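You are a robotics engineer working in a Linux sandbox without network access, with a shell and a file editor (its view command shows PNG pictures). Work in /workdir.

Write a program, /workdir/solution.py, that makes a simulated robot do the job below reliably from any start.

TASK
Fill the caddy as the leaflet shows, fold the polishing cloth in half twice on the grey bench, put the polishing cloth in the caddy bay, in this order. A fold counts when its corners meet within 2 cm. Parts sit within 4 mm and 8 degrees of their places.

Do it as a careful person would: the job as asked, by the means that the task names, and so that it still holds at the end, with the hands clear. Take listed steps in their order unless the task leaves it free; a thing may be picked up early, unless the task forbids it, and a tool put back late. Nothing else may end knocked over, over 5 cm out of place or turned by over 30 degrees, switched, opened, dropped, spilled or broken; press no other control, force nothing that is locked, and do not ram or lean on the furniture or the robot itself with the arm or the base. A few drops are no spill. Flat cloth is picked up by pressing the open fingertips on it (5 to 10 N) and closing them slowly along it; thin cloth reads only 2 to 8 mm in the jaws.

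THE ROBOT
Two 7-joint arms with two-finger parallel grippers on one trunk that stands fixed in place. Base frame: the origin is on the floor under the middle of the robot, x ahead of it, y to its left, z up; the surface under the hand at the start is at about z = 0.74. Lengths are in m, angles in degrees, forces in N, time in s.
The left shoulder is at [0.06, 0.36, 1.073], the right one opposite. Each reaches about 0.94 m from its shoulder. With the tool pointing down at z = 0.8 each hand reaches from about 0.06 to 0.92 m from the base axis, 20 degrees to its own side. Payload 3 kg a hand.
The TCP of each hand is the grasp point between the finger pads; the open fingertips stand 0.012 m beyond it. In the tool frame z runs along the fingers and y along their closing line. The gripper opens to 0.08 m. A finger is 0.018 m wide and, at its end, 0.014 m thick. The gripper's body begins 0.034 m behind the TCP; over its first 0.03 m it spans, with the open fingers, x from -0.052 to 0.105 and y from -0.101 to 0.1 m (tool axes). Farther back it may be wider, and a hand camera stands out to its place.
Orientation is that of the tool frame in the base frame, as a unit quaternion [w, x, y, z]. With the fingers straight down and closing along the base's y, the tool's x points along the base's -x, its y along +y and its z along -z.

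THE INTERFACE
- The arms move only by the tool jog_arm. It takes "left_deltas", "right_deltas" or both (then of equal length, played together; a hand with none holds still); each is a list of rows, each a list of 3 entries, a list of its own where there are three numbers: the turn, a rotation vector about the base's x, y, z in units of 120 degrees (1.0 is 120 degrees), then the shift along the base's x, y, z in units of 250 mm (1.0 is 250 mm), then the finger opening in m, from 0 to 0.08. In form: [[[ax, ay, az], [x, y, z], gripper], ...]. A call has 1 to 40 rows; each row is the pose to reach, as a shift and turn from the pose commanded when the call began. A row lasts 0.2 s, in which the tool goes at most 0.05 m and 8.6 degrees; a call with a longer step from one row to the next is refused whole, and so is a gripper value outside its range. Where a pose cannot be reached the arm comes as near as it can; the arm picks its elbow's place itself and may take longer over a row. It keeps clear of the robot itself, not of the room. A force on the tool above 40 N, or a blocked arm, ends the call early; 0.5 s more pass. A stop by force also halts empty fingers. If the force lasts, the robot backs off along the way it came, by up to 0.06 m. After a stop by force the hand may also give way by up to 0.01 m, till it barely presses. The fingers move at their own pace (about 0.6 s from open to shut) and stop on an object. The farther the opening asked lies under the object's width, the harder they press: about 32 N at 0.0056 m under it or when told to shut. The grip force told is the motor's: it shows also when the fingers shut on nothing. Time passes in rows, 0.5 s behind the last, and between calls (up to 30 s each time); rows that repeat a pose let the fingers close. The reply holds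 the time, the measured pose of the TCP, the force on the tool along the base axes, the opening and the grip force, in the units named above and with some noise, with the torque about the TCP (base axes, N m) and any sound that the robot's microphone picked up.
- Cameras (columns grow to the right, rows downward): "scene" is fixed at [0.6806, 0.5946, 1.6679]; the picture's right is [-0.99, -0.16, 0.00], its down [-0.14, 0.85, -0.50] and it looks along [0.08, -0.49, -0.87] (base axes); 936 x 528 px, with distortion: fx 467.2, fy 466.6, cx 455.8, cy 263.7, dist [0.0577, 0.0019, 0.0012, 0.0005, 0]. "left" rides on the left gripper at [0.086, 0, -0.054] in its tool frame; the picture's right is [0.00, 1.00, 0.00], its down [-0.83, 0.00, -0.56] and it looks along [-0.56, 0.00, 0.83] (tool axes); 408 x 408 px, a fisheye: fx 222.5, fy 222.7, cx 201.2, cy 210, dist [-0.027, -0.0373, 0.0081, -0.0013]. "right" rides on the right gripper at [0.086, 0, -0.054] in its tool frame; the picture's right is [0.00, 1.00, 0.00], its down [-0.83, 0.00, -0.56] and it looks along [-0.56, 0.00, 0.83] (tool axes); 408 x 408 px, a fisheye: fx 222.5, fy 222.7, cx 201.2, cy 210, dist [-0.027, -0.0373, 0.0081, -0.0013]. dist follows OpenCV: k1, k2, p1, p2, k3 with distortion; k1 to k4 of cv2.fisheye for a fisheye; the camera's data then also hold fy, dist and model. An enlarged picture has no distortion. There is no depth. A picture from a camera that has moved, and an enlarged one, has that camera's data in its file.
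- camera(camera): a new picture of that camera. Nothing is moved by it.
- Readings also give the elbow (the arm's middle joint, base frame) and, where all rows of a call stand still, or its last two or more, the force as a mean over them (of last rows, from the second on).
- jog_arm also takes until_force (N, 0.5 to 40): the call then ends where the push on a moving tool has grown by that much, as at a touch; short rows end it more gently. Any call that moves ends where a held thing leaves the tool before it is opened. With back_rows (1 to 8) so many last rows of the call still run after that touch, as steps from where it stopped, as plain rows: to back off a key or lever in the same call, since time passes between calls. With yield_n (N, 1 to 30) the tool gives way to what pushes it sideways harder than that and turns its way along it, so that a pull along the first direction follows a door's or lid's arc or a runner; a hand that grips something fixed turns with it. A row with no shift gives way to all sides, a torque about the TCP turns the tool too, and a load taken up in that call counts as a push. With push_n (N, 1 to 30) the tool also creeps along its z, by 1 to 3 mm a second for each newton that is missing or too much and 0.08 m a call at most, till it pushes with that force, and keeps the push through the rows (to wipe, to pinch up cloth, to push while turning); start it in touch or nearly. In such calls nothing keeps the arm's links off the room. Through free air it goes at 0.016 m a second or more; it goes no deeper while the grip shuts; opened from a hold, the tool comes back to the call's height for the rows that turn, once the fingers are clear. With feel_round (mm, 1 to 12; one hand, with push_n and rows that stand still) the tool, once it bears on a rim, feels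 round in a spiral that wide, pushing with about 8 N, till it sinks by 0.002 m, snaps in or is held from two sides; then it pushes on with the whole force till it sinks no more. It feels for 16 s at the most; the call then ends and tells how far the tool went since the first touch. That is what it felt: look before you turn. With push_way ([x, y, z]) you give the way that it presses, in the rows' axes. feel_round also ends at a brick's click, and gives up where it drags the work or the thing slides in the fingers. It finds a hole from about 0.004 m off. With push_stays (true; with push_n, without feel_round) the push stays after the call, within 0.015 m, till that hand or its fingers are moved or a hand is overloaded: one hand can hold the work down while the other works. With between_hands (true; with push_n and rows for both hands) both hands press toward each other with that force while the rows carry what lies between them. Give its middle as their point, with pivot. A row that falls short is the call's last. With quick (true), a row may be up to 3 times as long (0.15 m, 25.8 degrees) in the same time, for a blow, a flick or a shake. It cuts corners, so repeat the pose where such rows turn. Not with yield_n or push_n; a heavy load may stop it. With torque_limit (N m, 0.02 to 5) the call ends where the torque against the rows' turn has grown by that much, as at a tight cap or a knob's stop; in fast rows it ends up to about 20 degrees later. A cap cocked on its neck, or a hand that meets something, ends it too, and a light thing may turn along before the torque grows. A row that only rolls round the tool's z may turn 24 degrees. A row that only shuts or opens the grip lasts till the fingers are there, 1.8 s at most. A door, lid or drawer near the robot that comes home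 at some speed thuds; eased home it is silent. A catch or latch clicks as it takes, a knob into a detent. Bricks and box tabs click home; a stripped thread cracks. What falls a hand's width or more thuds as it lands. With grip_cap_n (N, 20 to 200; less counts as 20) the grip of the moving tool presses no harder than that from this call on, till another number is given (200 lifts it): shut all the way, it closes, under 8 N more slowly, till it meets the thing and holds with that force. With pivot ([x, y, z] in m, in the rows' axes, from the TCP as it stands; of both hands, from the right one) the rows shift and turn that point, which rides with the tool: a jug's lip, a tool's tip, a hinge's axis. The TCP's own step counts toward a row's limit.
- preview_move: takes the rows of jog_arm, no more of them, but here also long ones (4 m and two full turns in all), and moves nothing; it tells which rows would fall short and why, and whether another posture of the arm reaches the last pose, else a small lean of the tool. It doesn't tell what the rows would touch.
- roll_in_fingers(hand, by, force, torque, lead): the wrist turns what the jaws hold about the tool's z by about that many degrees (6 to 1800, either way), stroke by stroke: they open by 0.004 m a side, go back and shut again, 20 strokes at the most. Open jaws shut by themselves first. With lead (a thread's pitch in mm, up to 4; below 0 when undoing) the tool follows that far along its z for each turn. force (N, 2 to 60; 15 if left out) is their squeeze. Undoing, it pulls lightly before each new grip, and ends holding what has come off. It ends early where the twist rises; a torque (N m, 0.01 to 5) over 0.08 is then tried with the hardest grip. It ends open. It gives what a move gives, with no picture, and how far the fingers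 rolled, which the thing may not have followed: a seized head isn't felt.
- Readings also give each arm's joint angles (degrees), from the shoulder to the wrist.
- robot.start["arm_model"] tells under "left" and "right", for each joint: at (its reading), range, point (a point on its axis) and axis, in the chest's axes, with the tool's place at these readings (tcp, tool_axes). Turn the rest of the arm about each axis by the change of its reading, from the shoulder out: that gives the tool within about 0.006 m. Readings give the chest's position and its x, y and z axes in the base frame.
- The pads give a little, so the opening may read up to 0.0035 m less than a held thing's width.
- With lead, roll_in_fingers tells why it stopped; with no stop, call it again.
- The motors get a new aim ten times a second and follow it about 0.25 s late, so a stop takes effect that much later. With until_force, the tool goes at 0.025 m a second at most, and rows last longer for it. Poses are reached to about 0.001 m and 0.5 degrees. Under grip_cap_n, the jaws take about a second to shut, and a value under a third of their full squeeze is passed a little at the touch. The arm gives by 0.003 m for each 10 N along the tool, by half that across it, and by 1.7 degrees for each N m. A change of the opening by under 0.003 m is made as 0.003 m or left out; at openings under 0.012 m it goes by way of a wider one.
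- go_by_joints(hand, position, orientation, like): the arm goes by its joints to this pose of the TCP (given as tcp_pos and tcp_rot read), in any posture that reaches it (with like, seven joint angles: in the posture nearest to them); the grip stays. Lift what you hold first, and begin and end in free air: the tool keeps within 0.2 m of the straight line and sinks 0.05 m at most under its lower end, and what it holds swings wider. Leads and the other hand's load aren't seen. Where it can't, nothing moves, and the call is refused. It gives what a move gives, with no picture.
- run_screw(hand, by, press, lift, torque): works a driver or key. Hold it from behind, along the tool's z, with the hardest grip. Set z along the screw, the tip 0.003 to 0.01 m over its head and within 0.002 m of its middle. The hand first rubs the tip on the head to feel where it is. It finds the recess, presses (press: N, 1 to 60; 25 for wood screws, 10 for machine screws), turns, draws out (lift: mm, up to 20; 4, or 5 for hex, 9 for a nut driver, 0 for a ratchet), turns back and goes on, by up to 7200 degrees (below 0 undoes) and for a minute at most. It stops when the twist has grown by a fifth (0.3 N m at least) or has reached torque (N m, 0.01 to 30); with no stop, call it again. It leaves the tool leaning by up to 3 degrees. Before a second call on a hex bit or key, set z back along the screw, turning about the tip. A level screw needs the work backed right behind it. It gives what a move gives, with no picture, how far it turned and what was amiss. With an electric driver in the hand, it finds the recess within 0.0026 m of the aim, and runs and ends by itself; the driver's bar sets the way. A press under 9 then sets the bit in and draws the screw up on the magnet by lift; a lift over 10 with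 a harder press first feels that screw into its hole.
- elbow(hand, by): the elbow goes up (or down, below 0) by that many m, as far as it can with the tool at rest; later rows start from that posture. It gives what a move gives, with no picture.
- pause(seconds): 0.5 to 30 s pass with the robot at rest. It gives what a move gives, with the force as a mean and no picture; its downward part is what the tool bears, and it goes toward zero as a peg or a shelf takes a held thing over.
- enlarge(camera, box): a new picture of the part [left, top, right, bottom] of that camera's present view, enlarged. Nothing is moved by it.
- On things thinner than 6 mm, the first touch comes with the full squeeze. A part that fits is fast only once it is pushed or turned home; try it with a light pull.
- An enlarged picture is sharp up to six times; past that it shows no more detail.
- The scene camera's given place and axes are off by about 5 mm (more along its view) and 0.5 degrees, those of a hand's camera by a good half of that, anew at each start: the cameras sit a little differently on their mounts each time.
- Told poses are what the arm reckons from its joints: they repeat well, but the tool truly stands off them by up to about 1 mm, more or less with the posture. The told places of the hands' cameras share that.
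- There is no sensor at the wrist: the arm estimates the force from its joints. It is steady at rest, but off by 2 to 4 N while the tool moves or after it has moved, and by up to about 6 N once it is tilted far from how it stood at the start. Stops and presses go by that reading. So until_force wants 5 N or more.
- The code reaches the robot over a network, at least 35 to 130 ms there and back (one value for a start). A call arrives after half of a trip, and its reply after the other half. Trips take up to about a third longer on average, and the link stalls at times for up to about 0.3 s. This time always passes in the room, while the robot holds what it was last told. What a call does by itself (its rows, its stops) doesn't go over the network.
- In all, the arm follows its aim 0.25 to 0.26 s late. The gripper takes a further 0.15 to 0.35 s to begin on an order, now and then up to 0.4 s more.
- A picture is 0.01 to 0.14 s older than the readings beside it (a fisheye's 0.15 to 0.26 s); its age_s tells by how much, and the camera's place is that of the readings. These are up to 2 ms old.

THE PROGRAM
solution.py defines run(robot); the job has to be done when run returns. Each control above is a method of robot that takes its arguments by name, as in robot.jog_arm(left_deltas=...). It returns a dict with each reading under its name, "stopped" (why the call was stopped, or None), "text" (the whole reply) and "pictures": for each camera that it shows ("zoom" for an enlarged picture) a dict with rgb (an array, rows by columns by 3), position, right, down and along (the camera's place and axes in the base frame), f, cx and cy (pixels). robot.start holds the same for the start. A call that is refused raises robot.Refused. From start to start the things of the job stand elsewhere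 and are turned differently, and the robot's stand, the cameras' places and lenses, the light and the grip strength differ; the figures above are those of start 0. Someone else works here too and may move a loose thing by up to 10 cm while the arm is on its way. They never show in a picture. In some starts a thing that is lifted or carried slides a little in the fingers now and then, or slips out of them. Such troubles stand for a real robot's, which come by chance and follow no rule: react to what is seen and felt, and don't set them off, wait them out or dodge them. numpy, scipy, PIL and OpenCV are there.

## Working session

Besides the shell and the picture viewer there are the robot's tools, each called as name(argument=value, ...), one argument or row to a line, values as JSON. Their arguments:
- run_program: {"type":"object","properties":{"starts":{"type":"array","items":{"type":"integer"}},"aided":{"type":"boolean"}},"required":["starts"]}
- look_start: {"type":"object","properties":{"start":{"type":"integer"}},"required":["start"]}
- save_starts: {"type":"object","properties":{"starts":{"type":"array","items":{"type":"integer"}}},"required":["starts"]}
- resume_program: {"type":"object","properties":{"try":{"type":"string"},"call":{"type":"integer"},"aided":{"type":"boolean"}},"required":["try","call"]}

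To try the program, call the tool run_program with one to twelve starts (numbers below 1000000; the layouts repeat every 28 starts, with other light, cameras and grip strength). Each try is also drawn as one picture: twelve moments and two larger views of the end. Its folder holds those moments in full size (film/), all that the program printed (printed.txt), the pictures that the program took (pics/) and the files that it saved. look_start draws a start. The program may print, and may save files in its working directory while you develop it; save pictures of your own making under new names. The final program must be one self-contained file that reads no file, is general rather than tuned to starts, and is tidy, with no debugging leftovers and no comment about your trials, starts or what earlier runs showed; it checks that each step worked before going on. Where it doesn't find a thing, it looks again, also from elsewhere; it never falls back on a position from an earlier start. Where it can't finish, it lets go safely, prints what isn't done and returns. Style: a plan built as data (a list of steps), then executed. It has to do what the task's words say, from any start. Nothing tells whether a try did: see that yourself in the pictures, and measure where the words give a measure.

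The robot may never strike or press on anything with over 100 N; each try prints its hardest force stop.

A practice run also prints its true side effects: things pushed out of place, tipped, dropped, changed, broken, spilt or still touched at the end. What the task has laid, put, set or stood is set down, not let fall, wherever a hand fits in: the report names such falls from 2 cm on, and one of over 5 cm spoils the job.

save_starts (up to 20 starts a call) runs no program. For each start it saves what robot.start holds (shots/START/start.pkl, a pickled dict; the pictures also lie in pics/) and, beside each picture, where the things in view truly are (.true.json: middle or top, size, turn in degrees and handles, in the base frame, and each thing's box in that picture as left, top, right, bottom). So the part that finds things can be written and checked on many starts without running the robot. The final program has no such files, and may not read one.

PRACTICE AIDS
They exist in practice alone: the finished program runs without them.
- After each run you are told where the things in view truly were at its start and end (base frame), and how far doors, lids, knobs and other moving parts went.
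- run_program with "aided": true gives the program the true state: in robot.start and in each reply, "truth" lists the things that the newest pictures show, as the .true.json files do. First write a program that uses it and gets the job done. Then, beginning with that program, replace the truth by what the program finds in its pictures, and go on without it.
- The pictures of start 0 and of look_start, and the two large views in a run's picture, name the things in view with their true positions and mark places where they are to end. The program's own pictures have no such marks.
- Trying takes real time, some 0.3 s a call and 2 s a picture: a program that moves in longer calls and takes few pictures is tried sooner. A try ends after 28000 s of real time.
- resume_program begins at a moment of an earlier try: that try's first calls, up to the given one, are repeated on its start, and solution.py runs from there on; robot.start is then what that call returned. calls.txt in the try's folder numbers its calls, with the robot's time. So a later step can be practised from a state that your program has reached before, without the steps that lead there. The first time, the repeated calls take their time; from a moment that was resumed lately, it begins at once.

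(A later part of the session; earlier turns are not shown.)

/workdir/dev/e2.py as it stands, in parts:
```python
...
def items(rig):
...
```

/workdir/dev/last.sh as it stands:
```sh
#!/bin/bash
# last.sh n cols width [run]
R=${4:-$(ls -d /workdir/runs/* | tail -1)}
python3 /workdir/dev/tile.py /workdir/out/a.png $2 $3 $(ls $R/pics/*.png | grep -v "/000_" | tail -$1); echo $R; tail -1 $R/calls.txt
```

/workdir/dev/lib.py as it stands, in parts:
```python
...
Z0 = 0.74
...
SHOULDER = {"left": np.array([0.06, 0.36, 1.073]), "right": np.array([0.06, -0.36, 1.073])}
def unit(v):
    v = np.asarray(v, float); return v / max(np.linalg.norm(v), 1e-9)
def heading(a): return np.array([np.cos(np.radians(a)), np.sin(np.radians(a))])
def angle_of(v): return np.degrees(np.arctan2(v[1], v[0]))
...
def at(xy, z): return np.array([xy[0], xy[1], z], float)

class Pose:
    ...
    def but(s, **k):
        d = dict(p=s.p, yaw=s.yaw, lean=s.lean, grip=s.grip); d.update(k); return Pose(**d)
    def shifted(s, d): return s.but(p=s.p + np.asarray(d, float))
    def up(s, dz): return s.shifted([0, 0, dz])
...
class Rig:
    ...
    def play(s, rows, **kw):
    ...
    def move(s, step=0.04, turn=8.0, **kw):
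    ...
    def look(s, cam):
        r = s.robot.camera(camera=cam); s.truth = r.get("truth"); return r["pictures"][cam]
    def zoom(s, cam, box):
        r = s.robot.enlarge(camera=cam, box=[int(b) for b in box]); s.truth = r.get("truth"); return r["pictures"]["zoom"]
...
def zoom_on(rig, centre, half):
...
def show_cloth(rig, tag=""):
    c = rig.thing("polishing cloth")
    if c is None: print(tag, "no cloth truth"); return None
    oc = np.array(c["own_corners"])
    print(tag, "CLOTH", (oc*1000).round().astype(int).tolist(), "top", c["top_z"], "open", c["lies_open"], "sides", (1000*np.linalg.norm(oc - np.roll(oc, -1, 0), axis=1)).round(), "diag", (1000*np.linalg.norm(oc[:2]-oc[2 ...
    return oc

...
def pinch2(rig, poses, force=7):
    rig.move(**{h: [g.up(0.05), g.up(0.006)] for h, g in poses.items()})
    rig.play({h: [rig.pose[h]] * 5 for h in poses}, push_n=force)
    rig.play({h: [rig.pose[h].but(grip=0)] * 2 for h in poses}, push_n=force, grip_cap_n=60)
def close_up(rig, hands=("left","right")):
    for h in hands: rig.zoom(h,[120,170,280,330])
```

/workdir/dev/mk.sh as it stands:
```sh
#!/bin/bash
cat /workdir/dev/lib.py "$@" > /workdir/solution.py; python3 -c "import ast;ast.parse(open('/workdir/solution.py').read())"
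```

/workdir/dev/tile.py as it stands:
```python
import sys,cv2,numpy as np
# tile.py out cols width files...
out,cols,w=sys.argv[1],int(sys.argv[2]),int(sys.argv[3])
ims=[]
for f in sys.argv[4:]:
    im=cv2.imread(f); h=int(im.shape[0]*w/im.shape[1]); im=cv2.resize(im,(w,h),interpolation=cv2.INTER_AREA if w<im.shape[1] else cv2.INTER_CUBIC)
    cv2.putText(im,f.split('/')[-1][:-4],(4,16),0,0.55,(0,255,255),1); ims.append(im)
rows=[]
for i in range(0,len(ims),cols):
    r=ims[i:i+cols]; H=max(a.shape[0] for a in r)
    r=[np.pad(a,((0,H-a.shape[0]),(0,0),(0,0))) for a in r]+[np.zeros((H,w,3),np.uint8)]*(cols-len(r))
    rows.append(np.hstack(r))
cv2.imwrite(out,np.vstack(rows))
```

```bash
cd /workdir; cat >> dev/lib.py <<'EOF'
def gaps(oc):
    d=lambda i,j: (1000*(oc[i]-oc[j])).round().astype(int).tolist()
    print("   c0-c3",d(0,3),"c1-c2",d(1,2),"c0-c1",d(0,1),"c3-c2",d(3,2))
EOF
cat > dev/e12.py <<'EOF'

def run(robot):
    rig = Rig(robot); rig.truth = robot.start["truth"]
    oc = show_cloth(rig); gaps(oc)
    R=Pose(at(oc[1,:2]+[0.025,0.025],Z0+0.018),90,grip=0.0)
    rig.move(left=Pose([0.45,0.3,0.9]),right=[R.up(0.06),R]); rig.zoom("right",[120,120,280,280])
    rig.play({"right":[rig.pose["right"]]*4},push_n=3); gaps(show_cloth(rig))
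    rig.move(right=rig.pose["right"].shifted([-0.015,-0.01,0]),step=0.005,push_n=3); gaps(show_cloth(rig)); rig.zoom("right",[120,120,280,280])
    rig.move(right=rig.pose["right"].up(0.03)); gaps(show_cloth(rig)); rig.zoom("right",[120,120,280,280])
    rig.move(right=Pose([0.45,-0.4,0.9],0))
    oc = show_cloth(rig)
    L=Pose(at(oc[0,:2]+[0.06,-0.012],Z0+0.014),0,grip=0.04)
    pinch2(rig,dict(left=L)); close_up(rig,["left"]); gaps(show_cloth(rig))
    rig.move(left=L.but(grip=0).up(0.05),step=0.02); close_up(rig,["left"]); gaps(show_cloth(rig)); zoom_on(rig,[0.45,-0.04,0.76],[0.1,0.17,0.03])
EOF
dev/mk.sh dev/e12.py
```

```text
(no output)
```

resume_program(
  try="runs/013_start17",
  call=126,
  aided=true,
)

```text
start 17: the program ran to its end; ended at 236 s after 16 calls; force stops 0; side effects: cc cloth is still touched; picture: runs/017_start17/film.png
truly, at the start (base frame, m): care caddy middle [0.539, 0.36, 0.752], turned -89.0 degrees; pocket spray middle [0.538, -0.225, 0.789], turned -90.0 degrees; swab tube middle [0.63, -0.202, 0.776], turned -96.0 degrees; dusting brush middle [0.442, -0.206, 0.781], turned -87.0 degrees; polishing cloth middle [0.541, 0.036, 0.755], its own corners [[0.573, 0.102, 0.746], [0.51, 0.059, 0.741], [0.499, -0.083, 0.741], [0.645, 0.063, 0.741]], 25% lying open; grey bench top [0.738, 0.125, 0.74], turned -90.0 degrees; caddy bay top [0.511, 0.359, 0.744], turned -89.0 degrees
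truly, at the end (base frame, m): care caddy middle [0.537, 0.359, 0.752], turned -89.0 degrees; pocket spray middle [0.633, 0.427, 0.793], turned 57.0 degrees; swab tube middle [0.635, 0.356, 0.78], turned 35.0 degrees; dusting brush middle [0.636, 0.293, 0.785], turned 50.0 degrees; polishing cloth middle [0.43, -0.083, 0.747], its own corners [[0.406, 0.068, 0.78], [0.367, -0.206, 0.743], [0.33, -0.219, 0.742], [0.377, 0.061, 0.741]], 51% lying open; grey bench top [0.738, 0.125, 0.74], turned -90.0 degrees; caddy bay top [0.509, 0.359, 0.744], turned -89.0 degrees
 CLOTH [[393, 59, 754], [376, -210, 743], [339, -223, 742], [384, 56, 742]] top 0.757 open 0.51 sides [270.  39. 283.  15.] diag [287. 266.]
   c0-c3 [9, 3, 12] c1-c2 [37, 13, 1] c0-c1 [17, 269, 11] c3-c2 [45, 279, 0]
  t=222.6 real 3.6 rows 14  l [0.4502, 0.3002, 0.8998] F[2.2, -0.7, -0.3] w0.08 g0.0 | r [0.4004, -0.1842, 0.7582] F[-0.1, 1.3, -0.6] w0.0 g15.7  
  t=224.0 real 4.8 rows 4 {'push_n': 3} r [0.401, -0.1842, 0.7543] F[-1.4, -0.1, 5.4] w0.0 g16.3  
 CLOTH [[393, 59, 754], [376, -210, 743], [339, -223, 742], [384, 56, 742]] top 0.757 open 0.51 sides [270.  39. 283.  15.] diag [287. 266.]
   c0-c3 [9, 3, 12] c1-c2 [37, 13, 1] c0-c1 [17, 269, 11] c3-c2 [45, 279, 0]
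  t=225.4 real 6.1 rows 4 {'push_n': 3} r [0.3867, -0.1946, 0.7545] F[1.4, 0.0, 2.2] w0.0 g16.2  
 CLOTH [[392, 53, 754], [362, -220, 743], [324, -233, 741], [382, 51, 744]] top 0.758 open 0.51 sides [275.  40. 290.  14.] diag [294. 272.]
   c0-c3 [10, 2, 10] c1-c2 [38, 13, 2] c0-c1 [30, 273, 11] c3-c2 [58, 284, 3]
  t=226.2 real 2.9 rows 1  r [0.3858, -0.1948, 0.7834] F[0.2, 0.4, -1.2] w0.0 g15.7  
 CLOTH [[392, 53, 754], [362, -220, 743], [324, -232, 742], [382, 51, 744]] top 0.758 open 0.51 sides [275.  40. 289.  14.] diag [293. 272.]
   c0-c3 [10, 2, 10] c1-c2 [38, 12, 1] c0-c1 [30, 273, 11] c3-c2 [58, 283, 2]
  t=229.3 real 3.8 rows 12  r [0.4494, -0.4004, 0.8981] F[0.3, 0.9, -2.0] w0.0795 g0.1  
 CLOTH [[392, 53, 754], [362, -220, 743], [324, -232, 742], [382, 51, 744]] top 0.758 open 0.51 sides [275.  40. 289.  14.] diag [293. 272.]
  t=231.6 real 3.6 rows 9  l [0.4519, 0.0406, 0.7599] F[1.5, -0.9, 0.0] w0.04 g0.0  
  t=233.2 real 7.3 rows 5 {'push_n': 7} l [0.4527, 0.0402, 0.7539] F[1.9, 0.1, 5.8] w0.0398 g0.0  
  t=234.6 real 7.2 rows 2 {'push_n': 7, 'grip_cap_n': 60} l [0.4537, 0.0402, 0.7551] F[1.0, -0.7, 8.9] w0.002 g23.4  
 CLOTH [[404, 64, 762], [365, -209, 743], [327, -221, 742], [383, 59, 746]] top 0.762 open 0.51 sides [276.  40. 286.  27.] diag [296. 269.]
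   c0-c3 [21, 5, 16] c1-c2 [38, 12, 1] c0-c1 [39, 273, 19] c3-c2 [56, 280, 4]
  t=235.8 real 5.6 rows 3  l [0.4502, 0.042, 0.8004] F[2.4, -0.8, -2.4] w0.002 g23.2  
 CLOTH [[408, 68, 777], [367, -206, 743], [330, -219, 742], [377, 61, 741]] top 0.798 open 0.5 sides [279.  39. 284.  48.] diag [299. 267.]
   c0-c3 [31, 7, 36] c1-c2 [37, 13, 1] c0-c1 [41, 274, 34] c3-c2 [47, 280, -1]
```

```bash
cd /workdir; dev/last.sh 7 4 400
```

```text
/workdir/runs/017_start17
142 236.1 s enlarge
```

View /workdir/out/a.png

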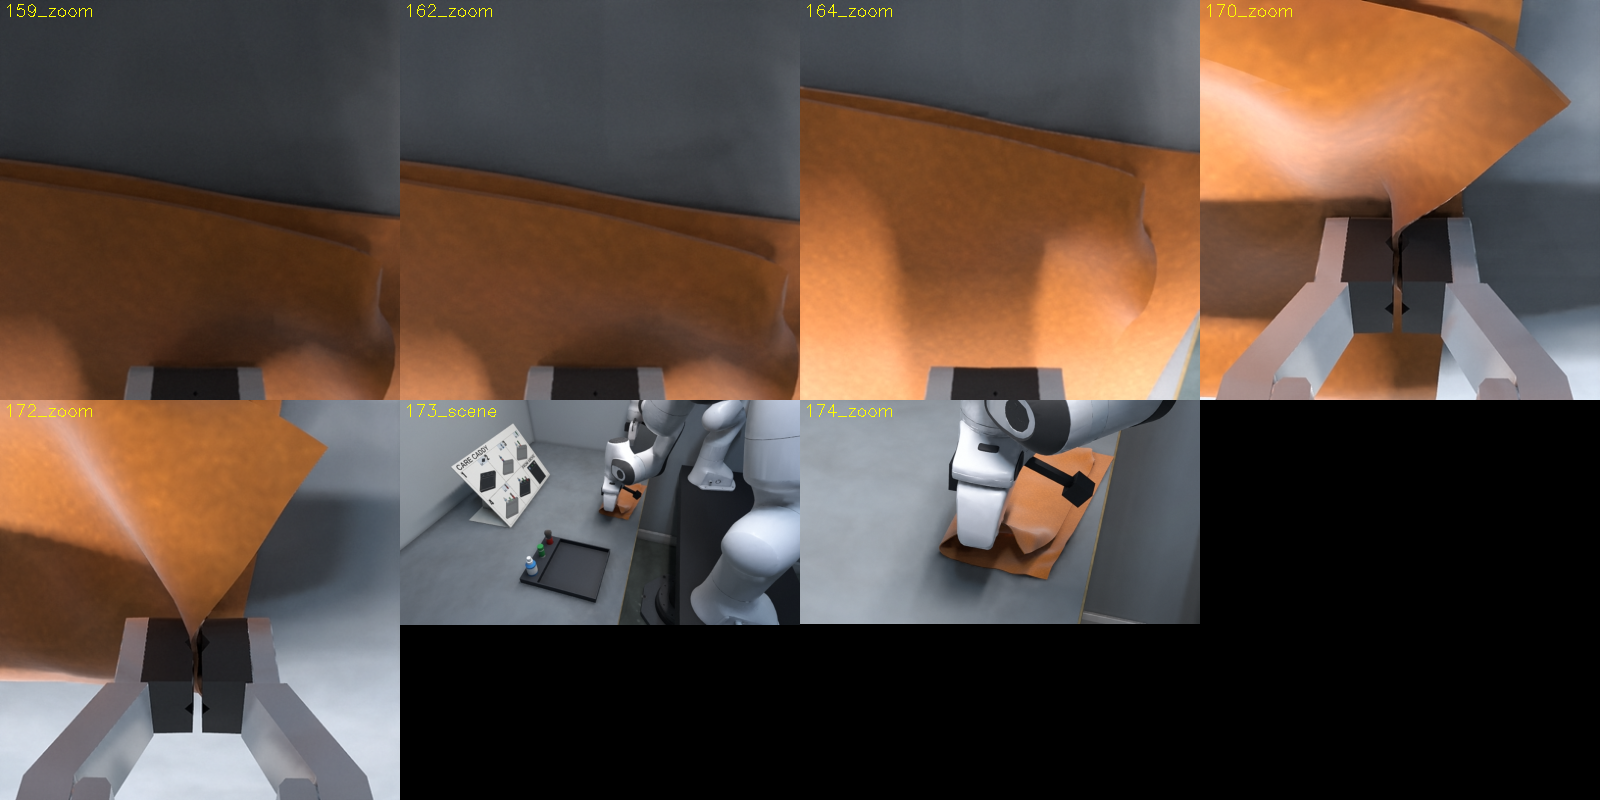

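```bash
cd /workdir; cat > dev/e13.py <<'EOF'

def skew(rig,tag):
    rig.zoom("left",[150,150,250,250]) if False else rig.look("scene")
    oc=show_cloth(rig,tag); top=(oc[0]+oc[1])/2; bot=(oc[2]+oc[3])/2; e=unit(oc[0]-oc[1])
    print("    SKEW",tag,round(1000*(bot-top)@e,1))
def run(robot):
    rig = Rig(robot); rig.truth = robot.start["truth"]; rig.verbose=False
    w=0.262; y=-0.05; front=0.338
    def both(x,z,t): 
        d=np.array([0,np.cos(np.radians(t)),np.sin(np.radians(t))])*w/2; c=np.array([x,y,z])
        return Pose(c+d,-90,(0,t),grip=0),Pose(c-d,90,(0,t),grip=0)
    def go(pts,**k):
        P=[both(*p) for p in pts]; rig.move(left=[p[0] for p in P],right=[p[1] for p in P],**k)
    go([(0.45,1.10,0)]); skew(rig,"start")
    for t in (-15,-30,-45):
        go([(0.45,1.10,a) for a in np.linspace(0,t,int(abs(t)/7.5)+1)[1:]]); skew(rig,f"at {t}")
        go([(0.45,1.10,a) for a in np.linspace(t,0,int(abs(t)/7.5)+1)[1:]]); skew(rig,f"after {t}")
EOF
dev/mk.sh dev/e13.py
```

```text
(no output)
```

resume_program(
  try="runs/012_start17",
  call=105,
  aided=true,
)

```text
start 17: the program ran to its end; ended at 211 s after 14 calls; force stops 0; side effects: cc cloth is still touched; picture: runs/018_start17/film.png
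truly, at the start (base frame, m): care caddy middle [0.539, 0.36, 0.752], turned -89.0 degrees; pocket spray middle [0.538, -0.225, 0.789], turned -90.0 degrees; swab tube middle [0.63, -0.202, 0.776], turned -96.0 degrees; dusting brush middle [0.442, -0.206, 0.781], turned -87.0 degrees; polishing cloth middle [0.541, 0.036, 0.755], its own corners [[0.573, 0.102, 0.746], [0.51, 0.059, 0.741], [0.499, -0.083, 0.741], [0.645, 0.063, 0.741]], 25% lying open; grey bench top [0.738, 0.125, 0.74], turned -90.0 degrees; caddy bay top [0.511, 0.359, 0.744], turned -89.0 degrees
truly, at the end (base frame, m): care caddy middle [0.537, 0.359, 0.752], turned -89.0 degrees; pocket spray middle [0.633, 0.427, 0.793], turned 57.0 degrees; swab tube middle [0.635, 0.356, 0.78], turned 35.0 degrees; dusting brush middle [0.636, 0.293, 0.785], turned 50.0 degrees; polishing cloth middle [0.453, -0.059, 0.965], its own corners [[0.45, 0.091, 1.088], [0.45, -0.189, 1.088], [0.45, -0.211, 0.824], [0.452, 0.074, 0.829]], 11% lying open; grey bench top [0.738, 0.125, 0.74], turned -90.0 degrees; caddy bay top [0.509, 0.359, 0.744], turned -89.0 degrees
start CLOTH [[450, 92, 1088], [449, -189, 1088], [455, -213, 824], [460, 69, 828]] top 1.101 open 0.12 sides [281. 265. 282. 261.] diag [403. 366.]
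    SKEW start -23.5
at -15 CLOTH [[450, 84, 1052], [450, -187, 1125], [462, -273, 874], [444, 1, 806]] top 1.138 open 0.12 sides [281. 266. 283. 260.] diag [399. 370.]
    SKEW at -15 -17.0
after -15 CLOTH [[450, 91, 1088], [450, -189, 1089], [452, -214, 824], [450, 70, 829]] top 1.101 open 0.11 sides [280. 266. 284. 260.] diag [403. 367.]
    SKEW after -15 -22.1
at -30 CLOTH [[450, 67, 1019], [450, -177, 1159], [526, -213, 914], [438, -70, 802]] top 1.172 open 0.14 sides [281. 259. 202. 257.] diag [309. 373.]
    SKEW at -30 39.9
after -30 CLOTH [[450, 92, 1088], [450, -188, 1089], [456, -212, 824], [448, 72, 829]] top 1.102 open 0.11 sides [280. 266. 284. 260.] diag [403. 368.]
    SKEW after -30 -21.1
at -45 CLOTH [[450, 41, 992], [449, -157, 1191], [497, -117, 952], [414, -139, 819]] top 1.202 open 0.16 sides [281. 247. 158. 252.] diag [170. 374.]
    SKEW at -45 96.7
after -45 CLOTH [[450, 91, 1088], [450, -189, 1088], [453, -211, 824], [453, 74, 828]] top 1.101 open 0.11 sides [280. 265. 285. 261.] diag [401. 370.]
    SKEW after -45 -19.5
```

```bash
cd /workdir; dev/last.sh 7 3 550
```

```text
/workdir/runs/018_start17
119 210.7 s camera
```

View /workdir/out/a.png

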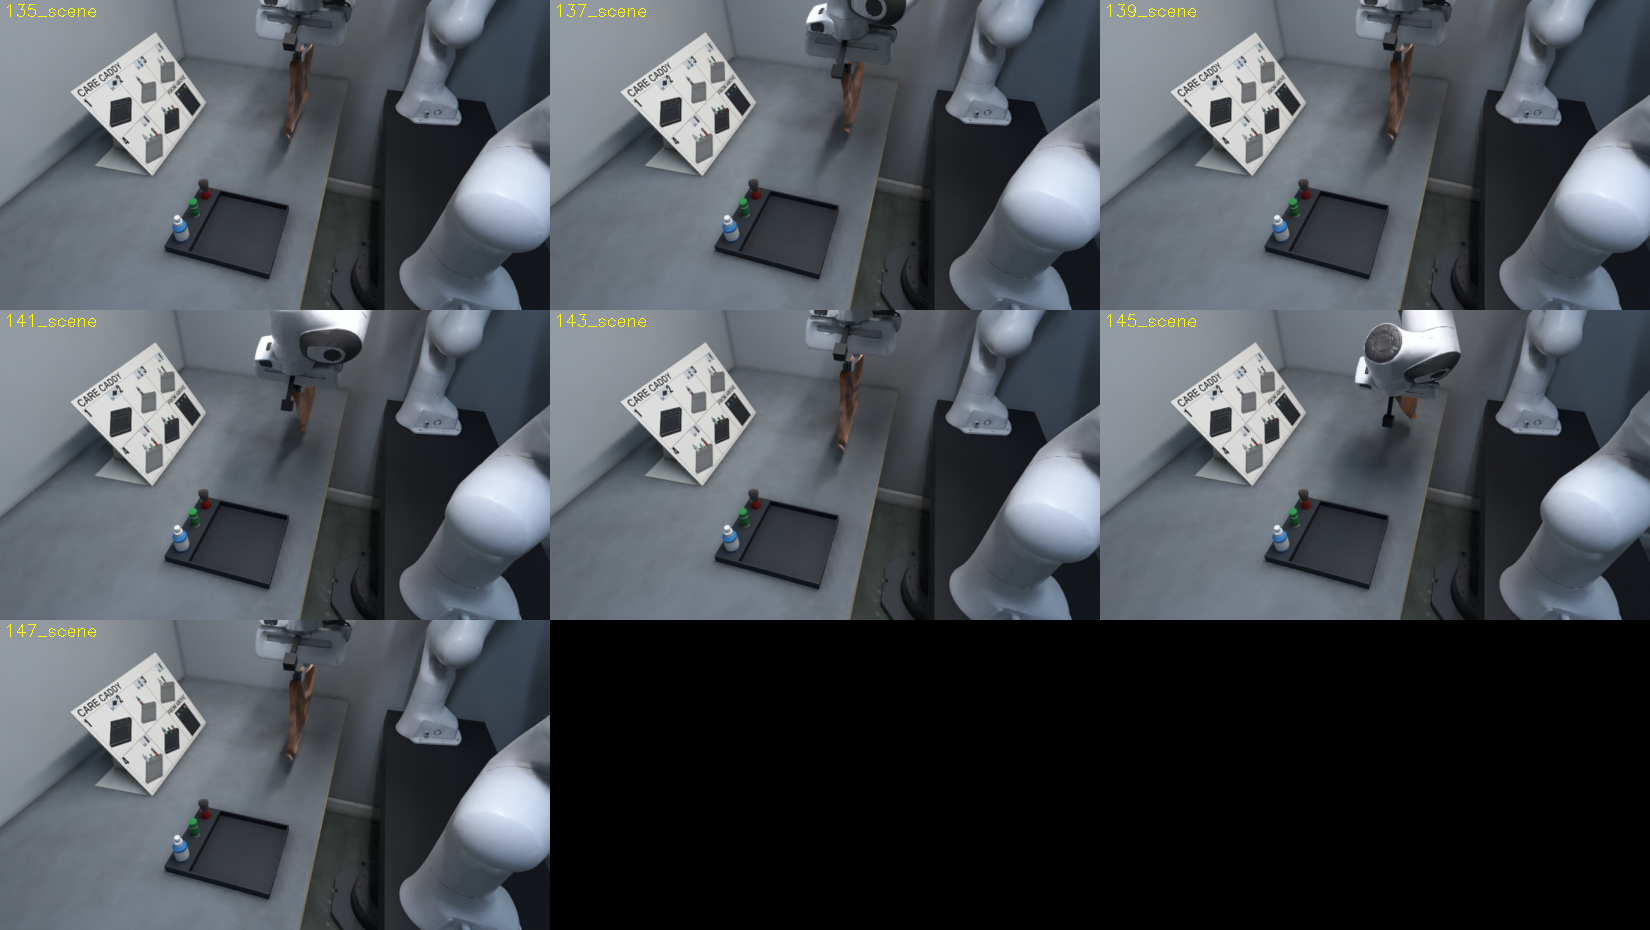

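```bash
cd /workdir; cat > dev/e14.py <<'EOF'

def run(robot):
    rig = Rig(robot); rig.truth = robot.start["truth"]; rig.verbose=False
    show_cloth(rig)
    rig.move(left=Pose([0.45,0.4,0.95]),right=Pose([0.53,0.03,0.90],0,(-30,0))); rig.zoom("right",[60,60,350,350])
    for yaw in (-90,0,90,180):
        rig.move(right=Pose([0.51,-0.07,0.83],yaw)); rig.zoom("right",[110,100,300,290])
    rig.move(right=Pose([0.45,-0.4,0.95]))
    zoom_on(rig,[0.54,0.02,0.76],[0.11,0.11,0.02])
EOF
dev/mk.sh dev/e14.py
```

```text
(no output)
```

resume_program(
  try="runs/007_start17",
  call=62,
  aided=true,
)

```text
start 17: the program ran to its end; ended at 163 s after 13 calls; force stops 0; side effects: none; picture: runs/019_start17/film.png
truly, at the start (base frame, m): care caddy middle [0.539, 0.36, 0.752], turned -89.0 degrees; pocket spray middle [0.538, -0.225, 0.789], turned -90.0 degrees; swab tube middle [0.63, -0.202, 0.776], turned -96.0 degrees; dusting brush middle [0.442, -0.206, 0.781], turned -87.0 degrees; polishing cloth middle [0.541, 0.036, 0.755], its own corners [[0.573, 0.102, 0.746], [0.51, 0.059, 0.741], [0.499, -0.083, 0.741], [0.645, 0.063, 0.741]], 25% lying open; grey bench top [0.738, 0.125, 0.74], turned -90.0 degrees; caddy bay top [0.511, 0.359, 0.744], turned -89.0 degrees
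truly, at the end (base frame, m): care caddy middle [0.537, 0.359, 0.752], turned -89.0 degrees; pocket spray middle [0.633, 0.427, 0.793], turned 57.0 degrees; swab tube middle [0.635, 0.356, 0.78], turned 35.0 degrees; dusting brush middle [0.636, 0.293, 0.785], turned 50.0 degrees; polishing cloth middle [0.541, 0.036, 0.755], its own corners [[0.573, 0.102, 0.746], [0.51, 0.059, 0.741], [0.499, -0.083, 0.741], [0.645, 0.063, 0.741]], 25% lying open; grey bench top [0.738, 0.125, 0.74], turned -90.0 degrees; caddy bay top [0.509, 0.359, 0.744], turned -89.0 degrees
 CLOTH [[573, 102, 746], [510, 59, 741], [499, -83, 741], [645, 63, 741]] top 0.792 open 0.25 sides [ 76. 142. 206.  82.] diag [199. 135.]
```

```bash
cd /workdir; R=$(ls -d runs/* | tail -1); python3 dev/tile.py out/a.png 3 520 $(ls $R/pics/*zoom.png | tail -6)
```

```text
(no output)
```

View /workdir/out/a.png

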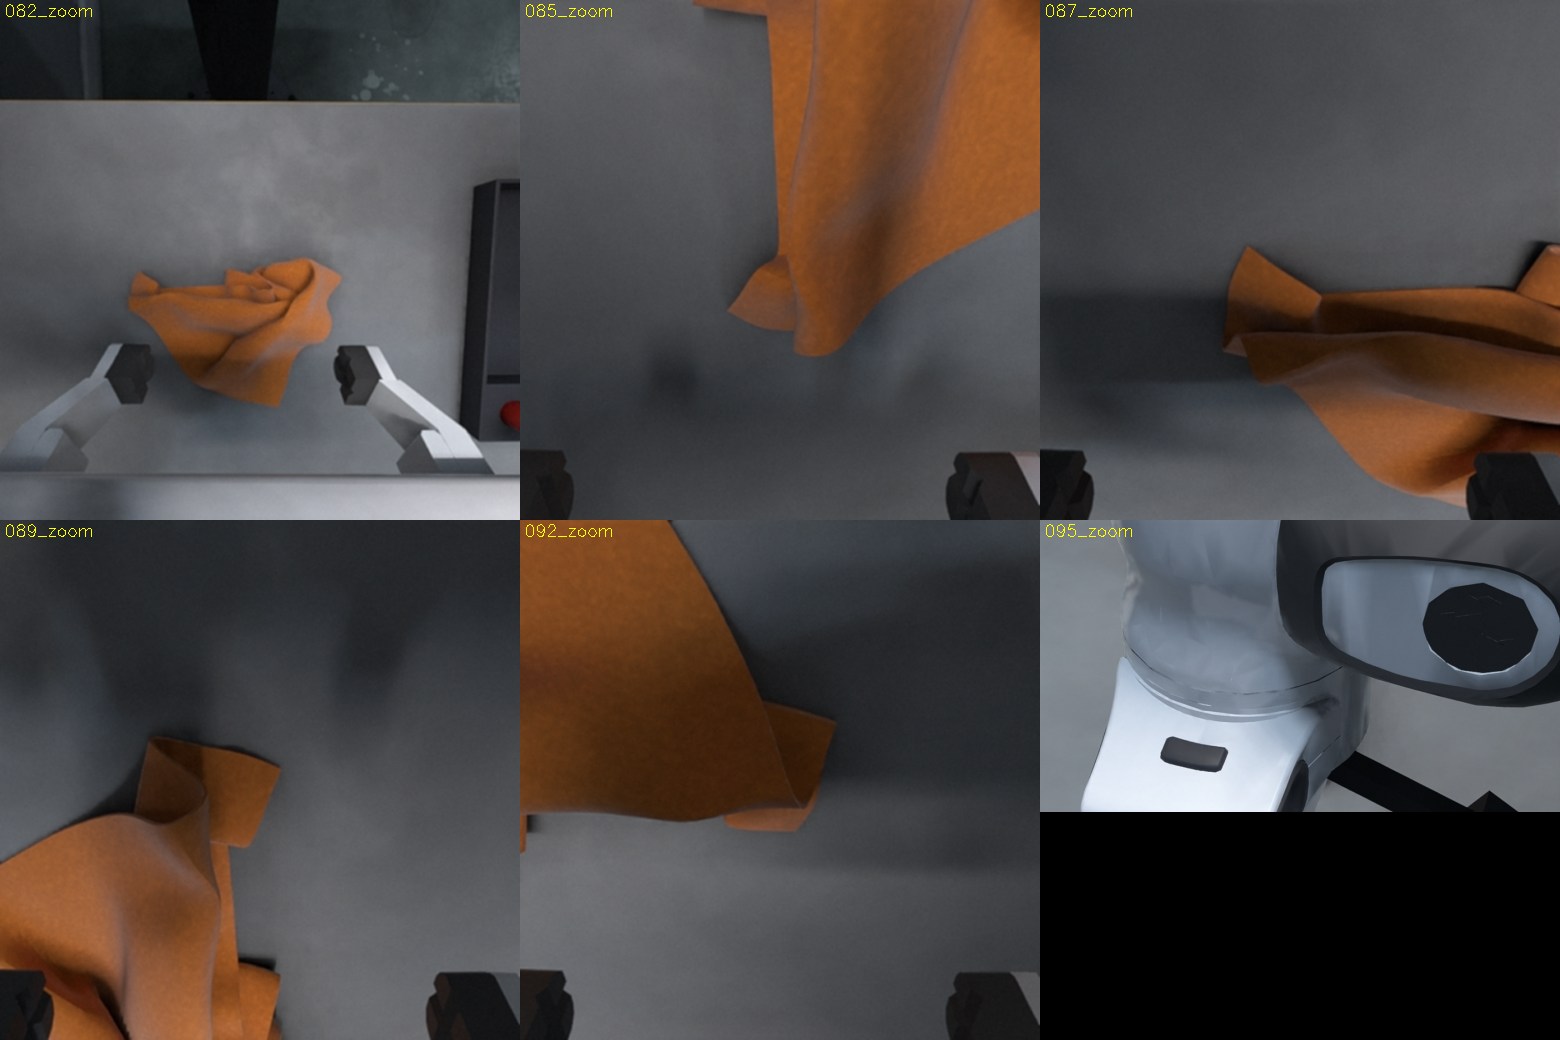

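```bash
cd /workdir; cat >> dev/lib.py <<'EOF'
def pair(a,b,fa,grip=0.0,lean=0.0):
    return dict(left=Pose(a,fa-90,heading(fa)*lean,grip),right=Pose(b,fa+90,heading(fa)*lean,grip))
def carry(rig,pts,w,y,**k):
    P=[pair([p[0],y+w/2,p[1]],[p[0],y-w/2,p[1]],0,0.0,p[2] if len(p)>2 else 0) for p in pts]
    return rig.move(left=[p["left"] for p in P],right=[p["right"] for p in P],**k)
def truth(rig,tag=""):
    oc=show_cloth(rig,tag); return oc
def park(rig):
    rig.move(right=[rig.pose["right"].up(0.06),Pose([0.42,-0.42,0.95],45)],left=[rig.pose["left"].up(0.06),Pose([0.42,0.42,0.97],-45)])
def top_view(rig,x,y,hand="right"):
    rig.move(**{hand:Pose([x-0.02,y,0.93],0,(-30,0))}); rig.zoom(hand,[50,50,360,360]); return show_cloth(rig)
EOF
cat > dev/e15.py <<'EOF'

def run(robot):
    rig = Rig(robot); rig.truth = robot.start["truth"]; front=0.338; y=-0.05
    oc=truth(rig); a,b=oc[3,:2],oc[2,:2]; e=unit(a-b); f=np.array([e[1],-e[0]]); fa=angle_of(f)
    P=pair(at(a-e*0.018-f*0.015,Z0+0.014),at(b+[0.014,0.008],Z0+0.014),fa,0.04)
    pinch2(rig,P); close_up(rig); truth(rig)
    rig.move(**{h:p.but(grip=0).up(0.04) for h,p in P.items()},step=0.02)
    carry(rig,[(front+0.12,1.07)],0.19,y,step=0.03)
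    carry(rig,[(front+0.12,1.07)],0.30,y,step=0.003,until_force=5)
    w=np.linalg.norm(rig.pose["left"].p-rig.pose["right"].p)-0.004; print("w",w); rig.look("scene"); truth(rig)
    carry(rig,[(front+0.0,1.05),(front+0.17,0.87),(front+0.25,0.81),(front+0.26,0.765)],w,y,step=0.03); truth(rig)
    rig.move(**{h:rig.pose[h].but(grip=0.04) for h in SHOULDER}); park(rig)
    oc=top_view(rig,front+0.17,y)
    a,b=oc[0,:2],oc[1,:2]; e=unit(a-b); f=np.array([e[1],-e[0]]); fa=angle_of(f)
    P=pair(at(a-e*0.018+f*0.031,Z0+0.014),at(b+e*0.018+f*0.031,Z0+0.014),fa,0.036); w=np.linalg.norm(a-b)-0.036
    pinch2(rig,P); close_up(rig); truth(rig)
    rig.move(**{h:p.but(grip=0).up(0.04) for h,p in P.items()},step=0.02)
    carry(rig,[(front+0.2,1.0),(front+0.36,1.05)],w,y,step=0.03); close_up(rig); truth(rig)
    carry(rig,[(front+0.20,0.86),(front+0.09,0.785)],w,y,step=0.025); close_up(rig); truth(rig)
    carry(rig,[(front+0.10,0.758)],w,y,step=0.01)
    rig.play({h:[rig.pose[h]]*3 for h in SHOULDER},push_n=5); close_up(rig); truth(rig)
    rig.play({h:[rig.pose[h].shifted([-0.005*k,0,0]).but(grip=min(0.05,0.01*k)) for k in range(1,9)] for h in SHOULDER},push_n=5); close_up(rig); truth(rig)
    park(rig); top_view(rig,front+0.17,y)
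EOF
dev/mk.sh dev/e15.py
```

```text
(no output)
```

resume_program(
  try="runs/007_start17",
  call=62,
  aided=true,
)

```text
start 17: the program ran to its end; ended at 197 s after 36 calls; force stops 1, the hardest at 40 N; side effects: none; picture: runs/020_start17/film.png
truly, at the start (base frame, m): care caddy middle [0.539, 0.36, 0.752], turned -89.0 degrees; pocket spray middle [0.538, -0.225, 0.789], turned -90.0 degrees; swab tube middle [0.63, -0.202, 0.776], turned -96.0 degrees; dusting brush middle [0.442, -0.206, 0.781], turned -87.0 degrees; polishing cloth middle [0.541, 0.036, 0.755], its own corners [[0.573, 0.102, 0.746], [0.51, 0.059, 0.741], [0.499, -0.083, 0.741], [0.645, 0.063, 0.741]], 25% lying open; grey bench top [0.738, 0.125, 0.74], turned -90.0 degrees; caddy bay top [0.511, 0.359, 0.744], turned -89.0 degrees
truly, at the end (base frame, m): care caddy middle [0.537, 0.359, 0.752], turned -89.0 degrees; pocket spray middle [0.633, 0.427, 0.793], turned 57.0 degrees; swab tube middle [0.635, 0.356, 0.78], turned 35.0 degrees; dusting brush middle [0.636, 0.293, 0.785], turned 50.0 degrees; polishing cloth middle [0.523, 0.028, 0.75], its own corners [[0.529, 0.081, 0.751], [0.621, 0.0, 0.741], [0.627, -0.003, 0.741], [0.574, 0.058, 0.765]], 29% lying open; grey bench top [0.738, 0.125, 0.74], turned -90.0 degrees; caddy bay top [0.509, 0.359, 0.744], turned -89.0 degrees
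2.0 real 5.9 rows 5 {'push_n': 7} l [0.4831, 0.0034, 0.7549] F[2.2, 0.5, 7.8] w0.0355 g0.0 | r [0.4492, -0.1405, 0.7537] F[0.5, -1.1, 11.2] w0.0357 g0.1  
  t=177.8 real 22.2 rows 2 {'push_n': 7, 'grip_cap_n': 60} l [0.4839, 0.0027, 0.7545] F[2.2, 1.5, 6.6] w0.0018 g15.9 | r [0.4487, -0.1404, 0.7537] F[0.1, -1.4, 9.4] w0.0 g0.7  
 CLOTH [[468, 28, 741], [433, -155, 741], [612, -170, 741], [613, 75, 741]] top 0.782 open 0.55 sides [186. 180. 245. 152.] diag [245. 292.]
  t=179.3 real 5.5 rows 3  l [0.483, 0.0038, 0.7908] F[1.9, -1.1, -2.2] w0.0018 g16.1 | r [0.4478, -0.1413, 0.7903] F[0.0, 0.4, -0.8] w0.0 g0.1  
  t=182.7 real 16.3 rows 14  l [0.6968, 0.0244, 1.0472] F[1.9, -0.7, -0.2] w0.0018 g15.5 | r [0.6975, -0.125, 1.0466] F[-0.3, 0.1, -1.4] w0.0 g0.1  
 CLOTH [[712, 81, 911], [691, 4, 783], [716, 42, 766], [772, 21, 896]] top 1.044 open 0.11 sides [151.  49. 143.  86.] diag [150. 140.]
  t=186.6 real 20.7 rows 16  l [0.4271, 0.0255, 0.7816] F[1.2, 0.0, 0.5] w0.0018 g16.1 | r [0.4275, -0.1247, 0.7818] F[0.6, 0.6, 0.5] w0.0 g0.2  
 CLOTH [[542, 78, 743], [628, -1, 741], [642, 5, 741], [582, 54, 769]] top 0.785 open 0.27 sides [117.  15.  82.  53.] diag [124.  77.]
  t=188.0 real 6.1 rows 3  l [0.4374, 0.0243, 0.7555] F[2.7, -0.2, 3.7] w0.0018 g15.4 | r [0.4377, -0.1257, 0.754] F[-0.4, 0.8, 0.0] w0.0 g0.0  
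  t=189.1 real 6.3 rows 3 {'push_n': 5} l [0.4374, 0.0246, 0.7553] F[1.7, -2.9, 5.3] w0.0018 g15.6 | r [0.4376, -0.1252, 0.7524] F[-0.3, -1.0, 5.9] w0.0 g0.5  
 CLOTH [[538, 79, 755], [629, -1, 741], [641, 5, 741], [582, 57, 765]] top 0.776 open 0.28 sides [122.  13.  82.  50.] diag [128.  78.]
  t=191.5 real 9.4 rows 8 {'push_n': 5} l [0.4055, 0.0248, 0.7555] F[2.7, -1.8, 0.3] w0.0495 g0.3 | r [0.4063, -0.1252, 0.7523] F[-0.9, -0.6, -0.7] w0.05 g0.0 stopped in row 8 (right hand): the force on the tool passed its limit at 40 N (the reading ['stops so far: 1, the hardest at 40 N']
 CLOTH [[530, 82, 753], [621, 0, 741], [627, -3, 741], [574, 58, 765]] top 0.777 open 0.28 sides [123.   7.  84.  52.] diag [130.  78.]
  t=194.8 real 6.6 rows 13  l [0.4198, 0.42, 0.9691] F[0.1, -2.1, -1.8] w0.08 g0.1 | r [0.4198, -0.4202, 0.9501] F[1.4, 0.8, -1.3] w0.08 g0.2  ['stops so far: 1, the hardest at 40 N']
  t=197.4 real 4.0 rows 10  r [0.4878, -0.0501, 0.9302] F[0.3, 0.0, -0.6] w0.08 g0.0  ['stops so far: 1, the hardest at 40 N']
 CLOTH [[529, 81, 751], [621, 0, 741], [627, -3, 741], [574, 58, 765]] top 0.78 open 0.29 sides [123.   7.  84.  52.] diag [129.  78.]
```

```bash
cd /workdir; dev/last.sh 15 5 340
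```

```text
/workdir/runs/020_start17
98 197.4 s enlarge
```

View /workdir/out/a.png

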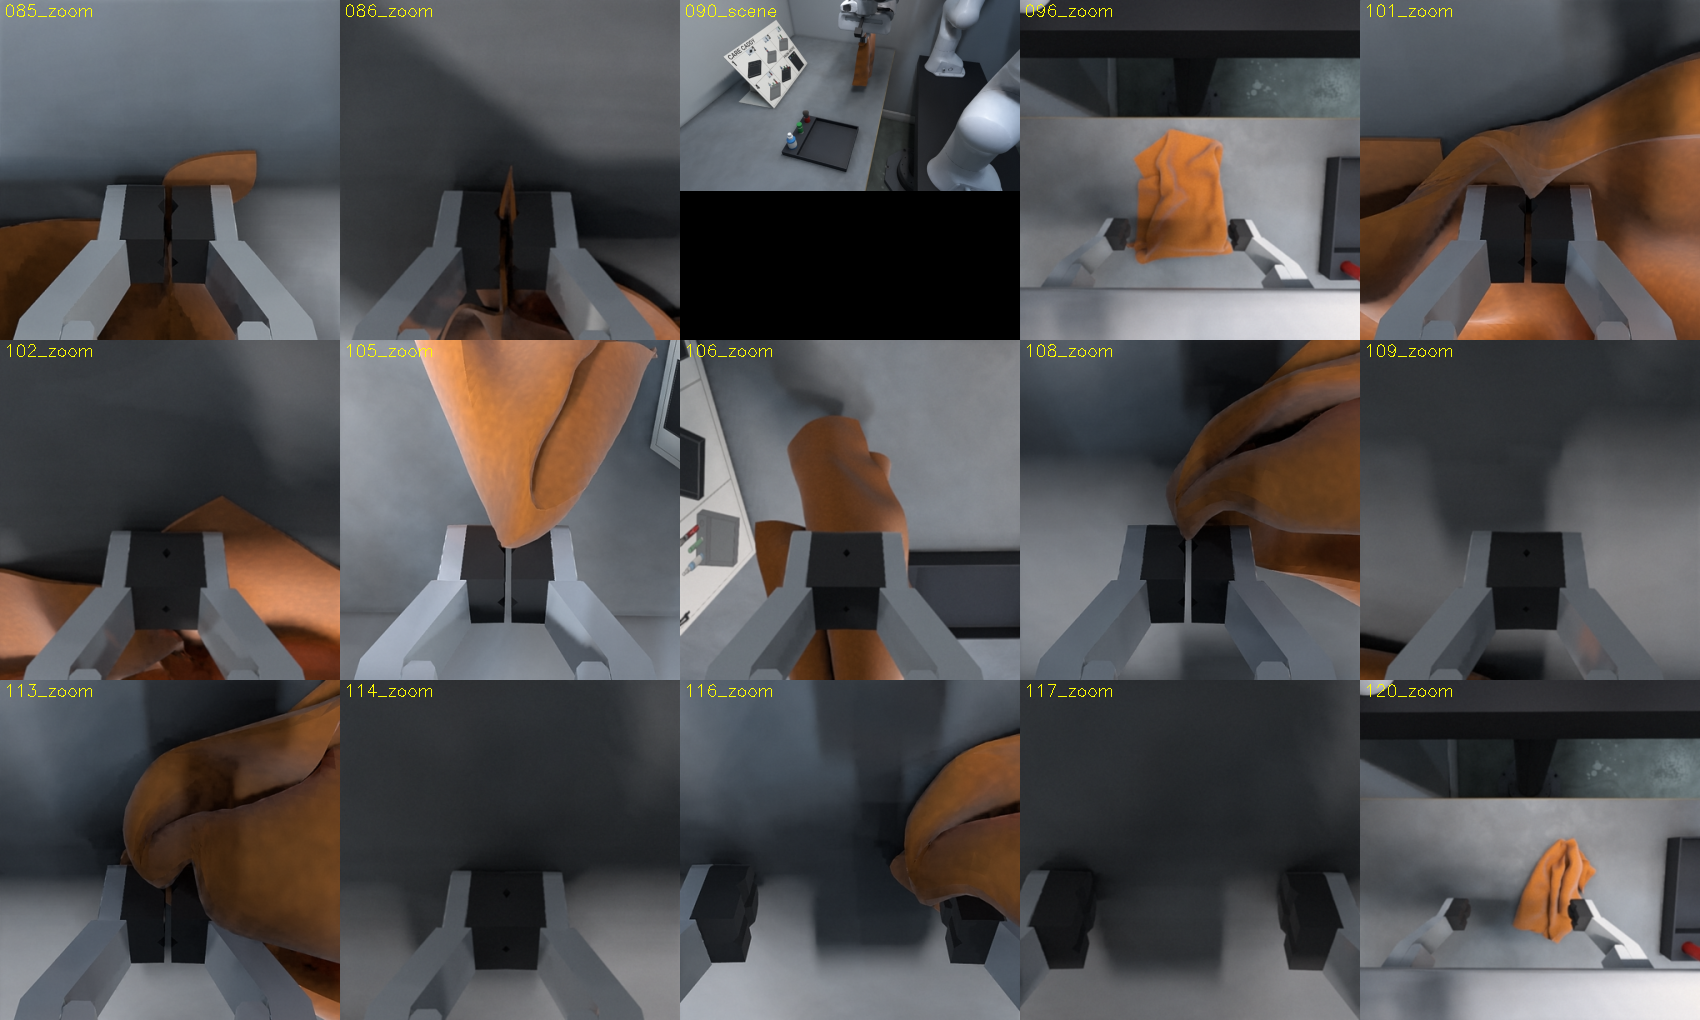

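```bash
cd /workdir; head -24 runs/020_start17/printed.txt | cut -c1-330
```

```text
 CLOTH [[573, 102, 746], [510, 59, 741], [499, -83, 741], [645, 63, 741]] top 0.792 open 0.25 sides [ 76. 142. 206.  82.] diag [199. 135.]
  t=145.3 real 8.6 rows 19  l [0.6218, 0.0614, 0.76] F[2.3, -1.0, 2.3] w0.0395 g0.0 | r [0.5129, -0.0764, 0.7601] F[-0.3, -0.2, -0.8] w0.0398 g0.1  
  t=146.8 real 5.9 rows 5 {'push_n': 7} l [0.6227, 0.061, 0.7535] F[-0.4, -0.3, 6.7] w0.0398 g0.1 | r [0.5137, -0.0761, 0.754] F[-1.2, -0.5, 6.5] w0.0395 g0.1  
  t=148.4 real 7.5 rows 2 {'push_n': 7, 'grip_cap_n': 60} l [0.623, 0.0604, 0.7536] F[1.1, -0.5, 7.2] w0.002 g23.2 | r [0.5143, -0.0758, 0.7542] F[2.2, -0.4, 7.0] w0.003 g23.1  
 CLOTH [[576, 101, 741], [509, 59, 741], [504, -87, 743], [650, 58, 741]] top 0.794 open 0.22 sides [ 79. 146. 206.  86.] diag [201. 141.]
  t=149.8 real 6.0 rows 3  l [0.6208, 0.0615, 0.7905] F[1.7, 0.7, -1.2] w0.002 g23.3 | r [0.5112, -0.0752, 0.7898] F[0.1, -0.4, 0.1] w0.003 g22.8  
  t=152.6 real 16.1 rows 11  l [0.4567, 0.0464, 1.0662] F[2.7, 0.3, 0.1] w0.002 g23.0 | r [0.4568, -0.1456, 1.0666] F[0.0, 0.2, -0.9] w0.003 g23.3  
  t=154.3 real 6.2 rows 19 {'until_force': 5} l [0.4573, 0.0567, 1.0667] F[3.8, -1.0, 1.9] w0.0018 g22.8 | r [0.4565, -0.1563, 1.0659] F[0.6, 2.9, -1.0] w0.003 g23.1 stopped in row 6 (left hand): the force on the tool changed by as much as was asked; the c 
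w 0.20900300467364305
 CLOTH [[498, 52, 815], [446, -143, 809], [457, -173, 1055], [477, 49, 1033]] top 1.072 open 0.11 sides [202. 248. 224. 219.] diag [332. 297.]
  t=159.2 real 17.8 rows 20  l [0.5981, 0.0549, 0.7642] F[2.0, -1.1, 1.0] w0.002 g22.6 | r [0.5982, -0.1546, 0.7644] F[1.4, 0.7, -0.9] w0.003 g22.9  
 CLOTH [[458, 28, 741], [414, -151, 742], [599, -172, 753], [618, 61, 742]] top 0.777 open 0.51 sides [184. 187. 234. 163.] diag [245. 294.]
  t=160.3 real 3.0 rows 1  l [0.5978, 0.0548, 0.7644] F[1.8, -1.2, 1.2] w0.04 g0.0 | r [0.5979, -0.1546, 0.7646] F[1.4, 0.3, -0.6] w0.04 g0.0  
  t=163.5 real 3.5 rows 13  l [0.4194, 0.4201, 0.9692] F[2.2, -1.5, 0.5] w0.08 g0.1 | r [0.4202, -0.42, 0.9501] F[0.2, 0.6, -0.6] w0.08 g0.0  
  t=166.1 real 2.8 rows 10  r [0.4876, -0.0497, 0.93] F[1.7, -0.2, -1.4] w0.08 g0.0  
 CLOTH [[458, 28, 741], [414, -151, 742], [595, -171, 750], [621, 66, 741]] top 0.778 open 0.56 sides [184. 182. 239. 167.] diag [242. 300.]
  t=169.9 real 3.4 rows 16  l [0.4829, 0.0031, 0.7596] F[1.6, 1.3, 1.3] w0.0355 g0.1 | r [0.4484, -0.1409, 0.7605] F[0.9, -0.1, -1.6] w0.0362 g0.0  
  t=172.0 real 5.9 rows 5 {'push_n': 7} l [0.4831, 0.0034, 0.7549] F[2.2, 0.5, 7.8] w0.0355 g0.0 | r [0.4492, -0.1405, 0.7537] F[0.5, -1.1, 11.2] w0.0357 g0.1  
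  t=177.8 real 22.2 rows 2 {'push_n': 7, 'grip_cap_n': 60} l [0.4839, 0.0027, 0.7545] F[2.2, 1.5, 6.6] w0.0018 g15.9 | r [0.4487, -0.1404, 0.7537] F[0.1, -1.4, 9.4] w0.0 g0.7  
 CLOTH [[468, 28, 741], [433, -155, 741], [612, -170, 741], [613, 75, 741]] top 0.782 open 0.55 sides [186. 180. 245. 152.] diag [245. 292.]
  t=179.3 real 5.5 rows 3  l [0.483, 0.0038, 0.7908] F[1.9, -1.1, -2.2] w0.0018 g16.1 | r [0.4478, -0.1413, 0.7903] F[0.0, 0.4, -0.8] w0.0 g0.1  
  t=182.7 real 16.3 rows 14  l [0.6968, 0.0244, 1.0472] F[1.9, -0.7, -0.2] w0.0018 g15.5 | r [0.6975, -0.125, 1.0466] F[-0.3, 0.1, -1.4] w0.0 g0.1  
 CLOTH [[712, 81, 911], [691, 4, 783], [716, 42, 766], [772, 21, 896]] top 1.044 open 0.11 sides [151.  49. 143.  86.] diag [150. 140.]
  t=186.6 real 20.7 rows 16  l [0.4271, 0.0255, 0.7816] F[1.2, 0.0, 0.5] w0.0018 g16.1 | r [0.4275, -0.1247, 0.7818] F[0.6, 0.6, 0.5] w0.0 g0.2  
```

```bash
cd /workdir; tail -42 runs/020_start17/calls.txt | cut -c1-200 | head -45; grep -rn "passed its limit" runs/020_start17/* | cut -c1-600 | head -3
```

```text
57 128.3 s jog_arm
58 134.0 s jog_arm
59 134.8 s jog_arm
60 136.4 s jog_arm
61 140.0 s jog_arm
62 140.1 s camera
63 145.3 s jog_arm
64 146.8 s jog_arm
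65 148.4 s jog_arm
66 148.5 s enlarge
67 148.6 s enlarge
68 149.8 s jog_arm
69 152.6 s jog_arm
70 154.3 s jog_arm
71 154.4 s camera
72 159.2 s jog_arm
73 160.3 s jog_arm
74 163.5 s jog_arm
75 166.1 s jog_arm
76 166.2 s enlarge
77 169.9 s jog_arm
78 172.0 s jog_arm
79 177.8 s jog_arm
80 177.8 s enlarge
81 177.9 s enlarge
82 179.3 s jog_arm
83 182.7 s jog_arm
84 182.8 s enlarge
85 182.8 s enlarge
86 186.6 s jog_arm
87 186.7 s enlarge
88 186.8 s enlarge
89 188.0 s jog_arm
90 189.1 s jog_arm
91 189.2 s enlarge
92 189.3 s enlarge
93 191.5 s jog_arm
94 191.5 s enlarge
95 191.6 s enlarge
96 194.8 s jog_arm
97 197.4 s jog_arm
98 197.4 s enlarge
runs/020_start17/printed.txt:29:  t=191.5 real 9.4 rows 8 {'push_n': 5} l [0.4055, 0.0248, 0.7555] F[2.7, -1.8, 0.3] w0.0495 g0.3 | r [0.4063, -0.1252, 0.7523] F[-0.9, -0.6, -0.7] w0.05 g0.0 stopped in row 8 (right hand): the force on the tool passed its limit at 40 N (the reading ['stops so far: 1, the hardest at 40 N']
```

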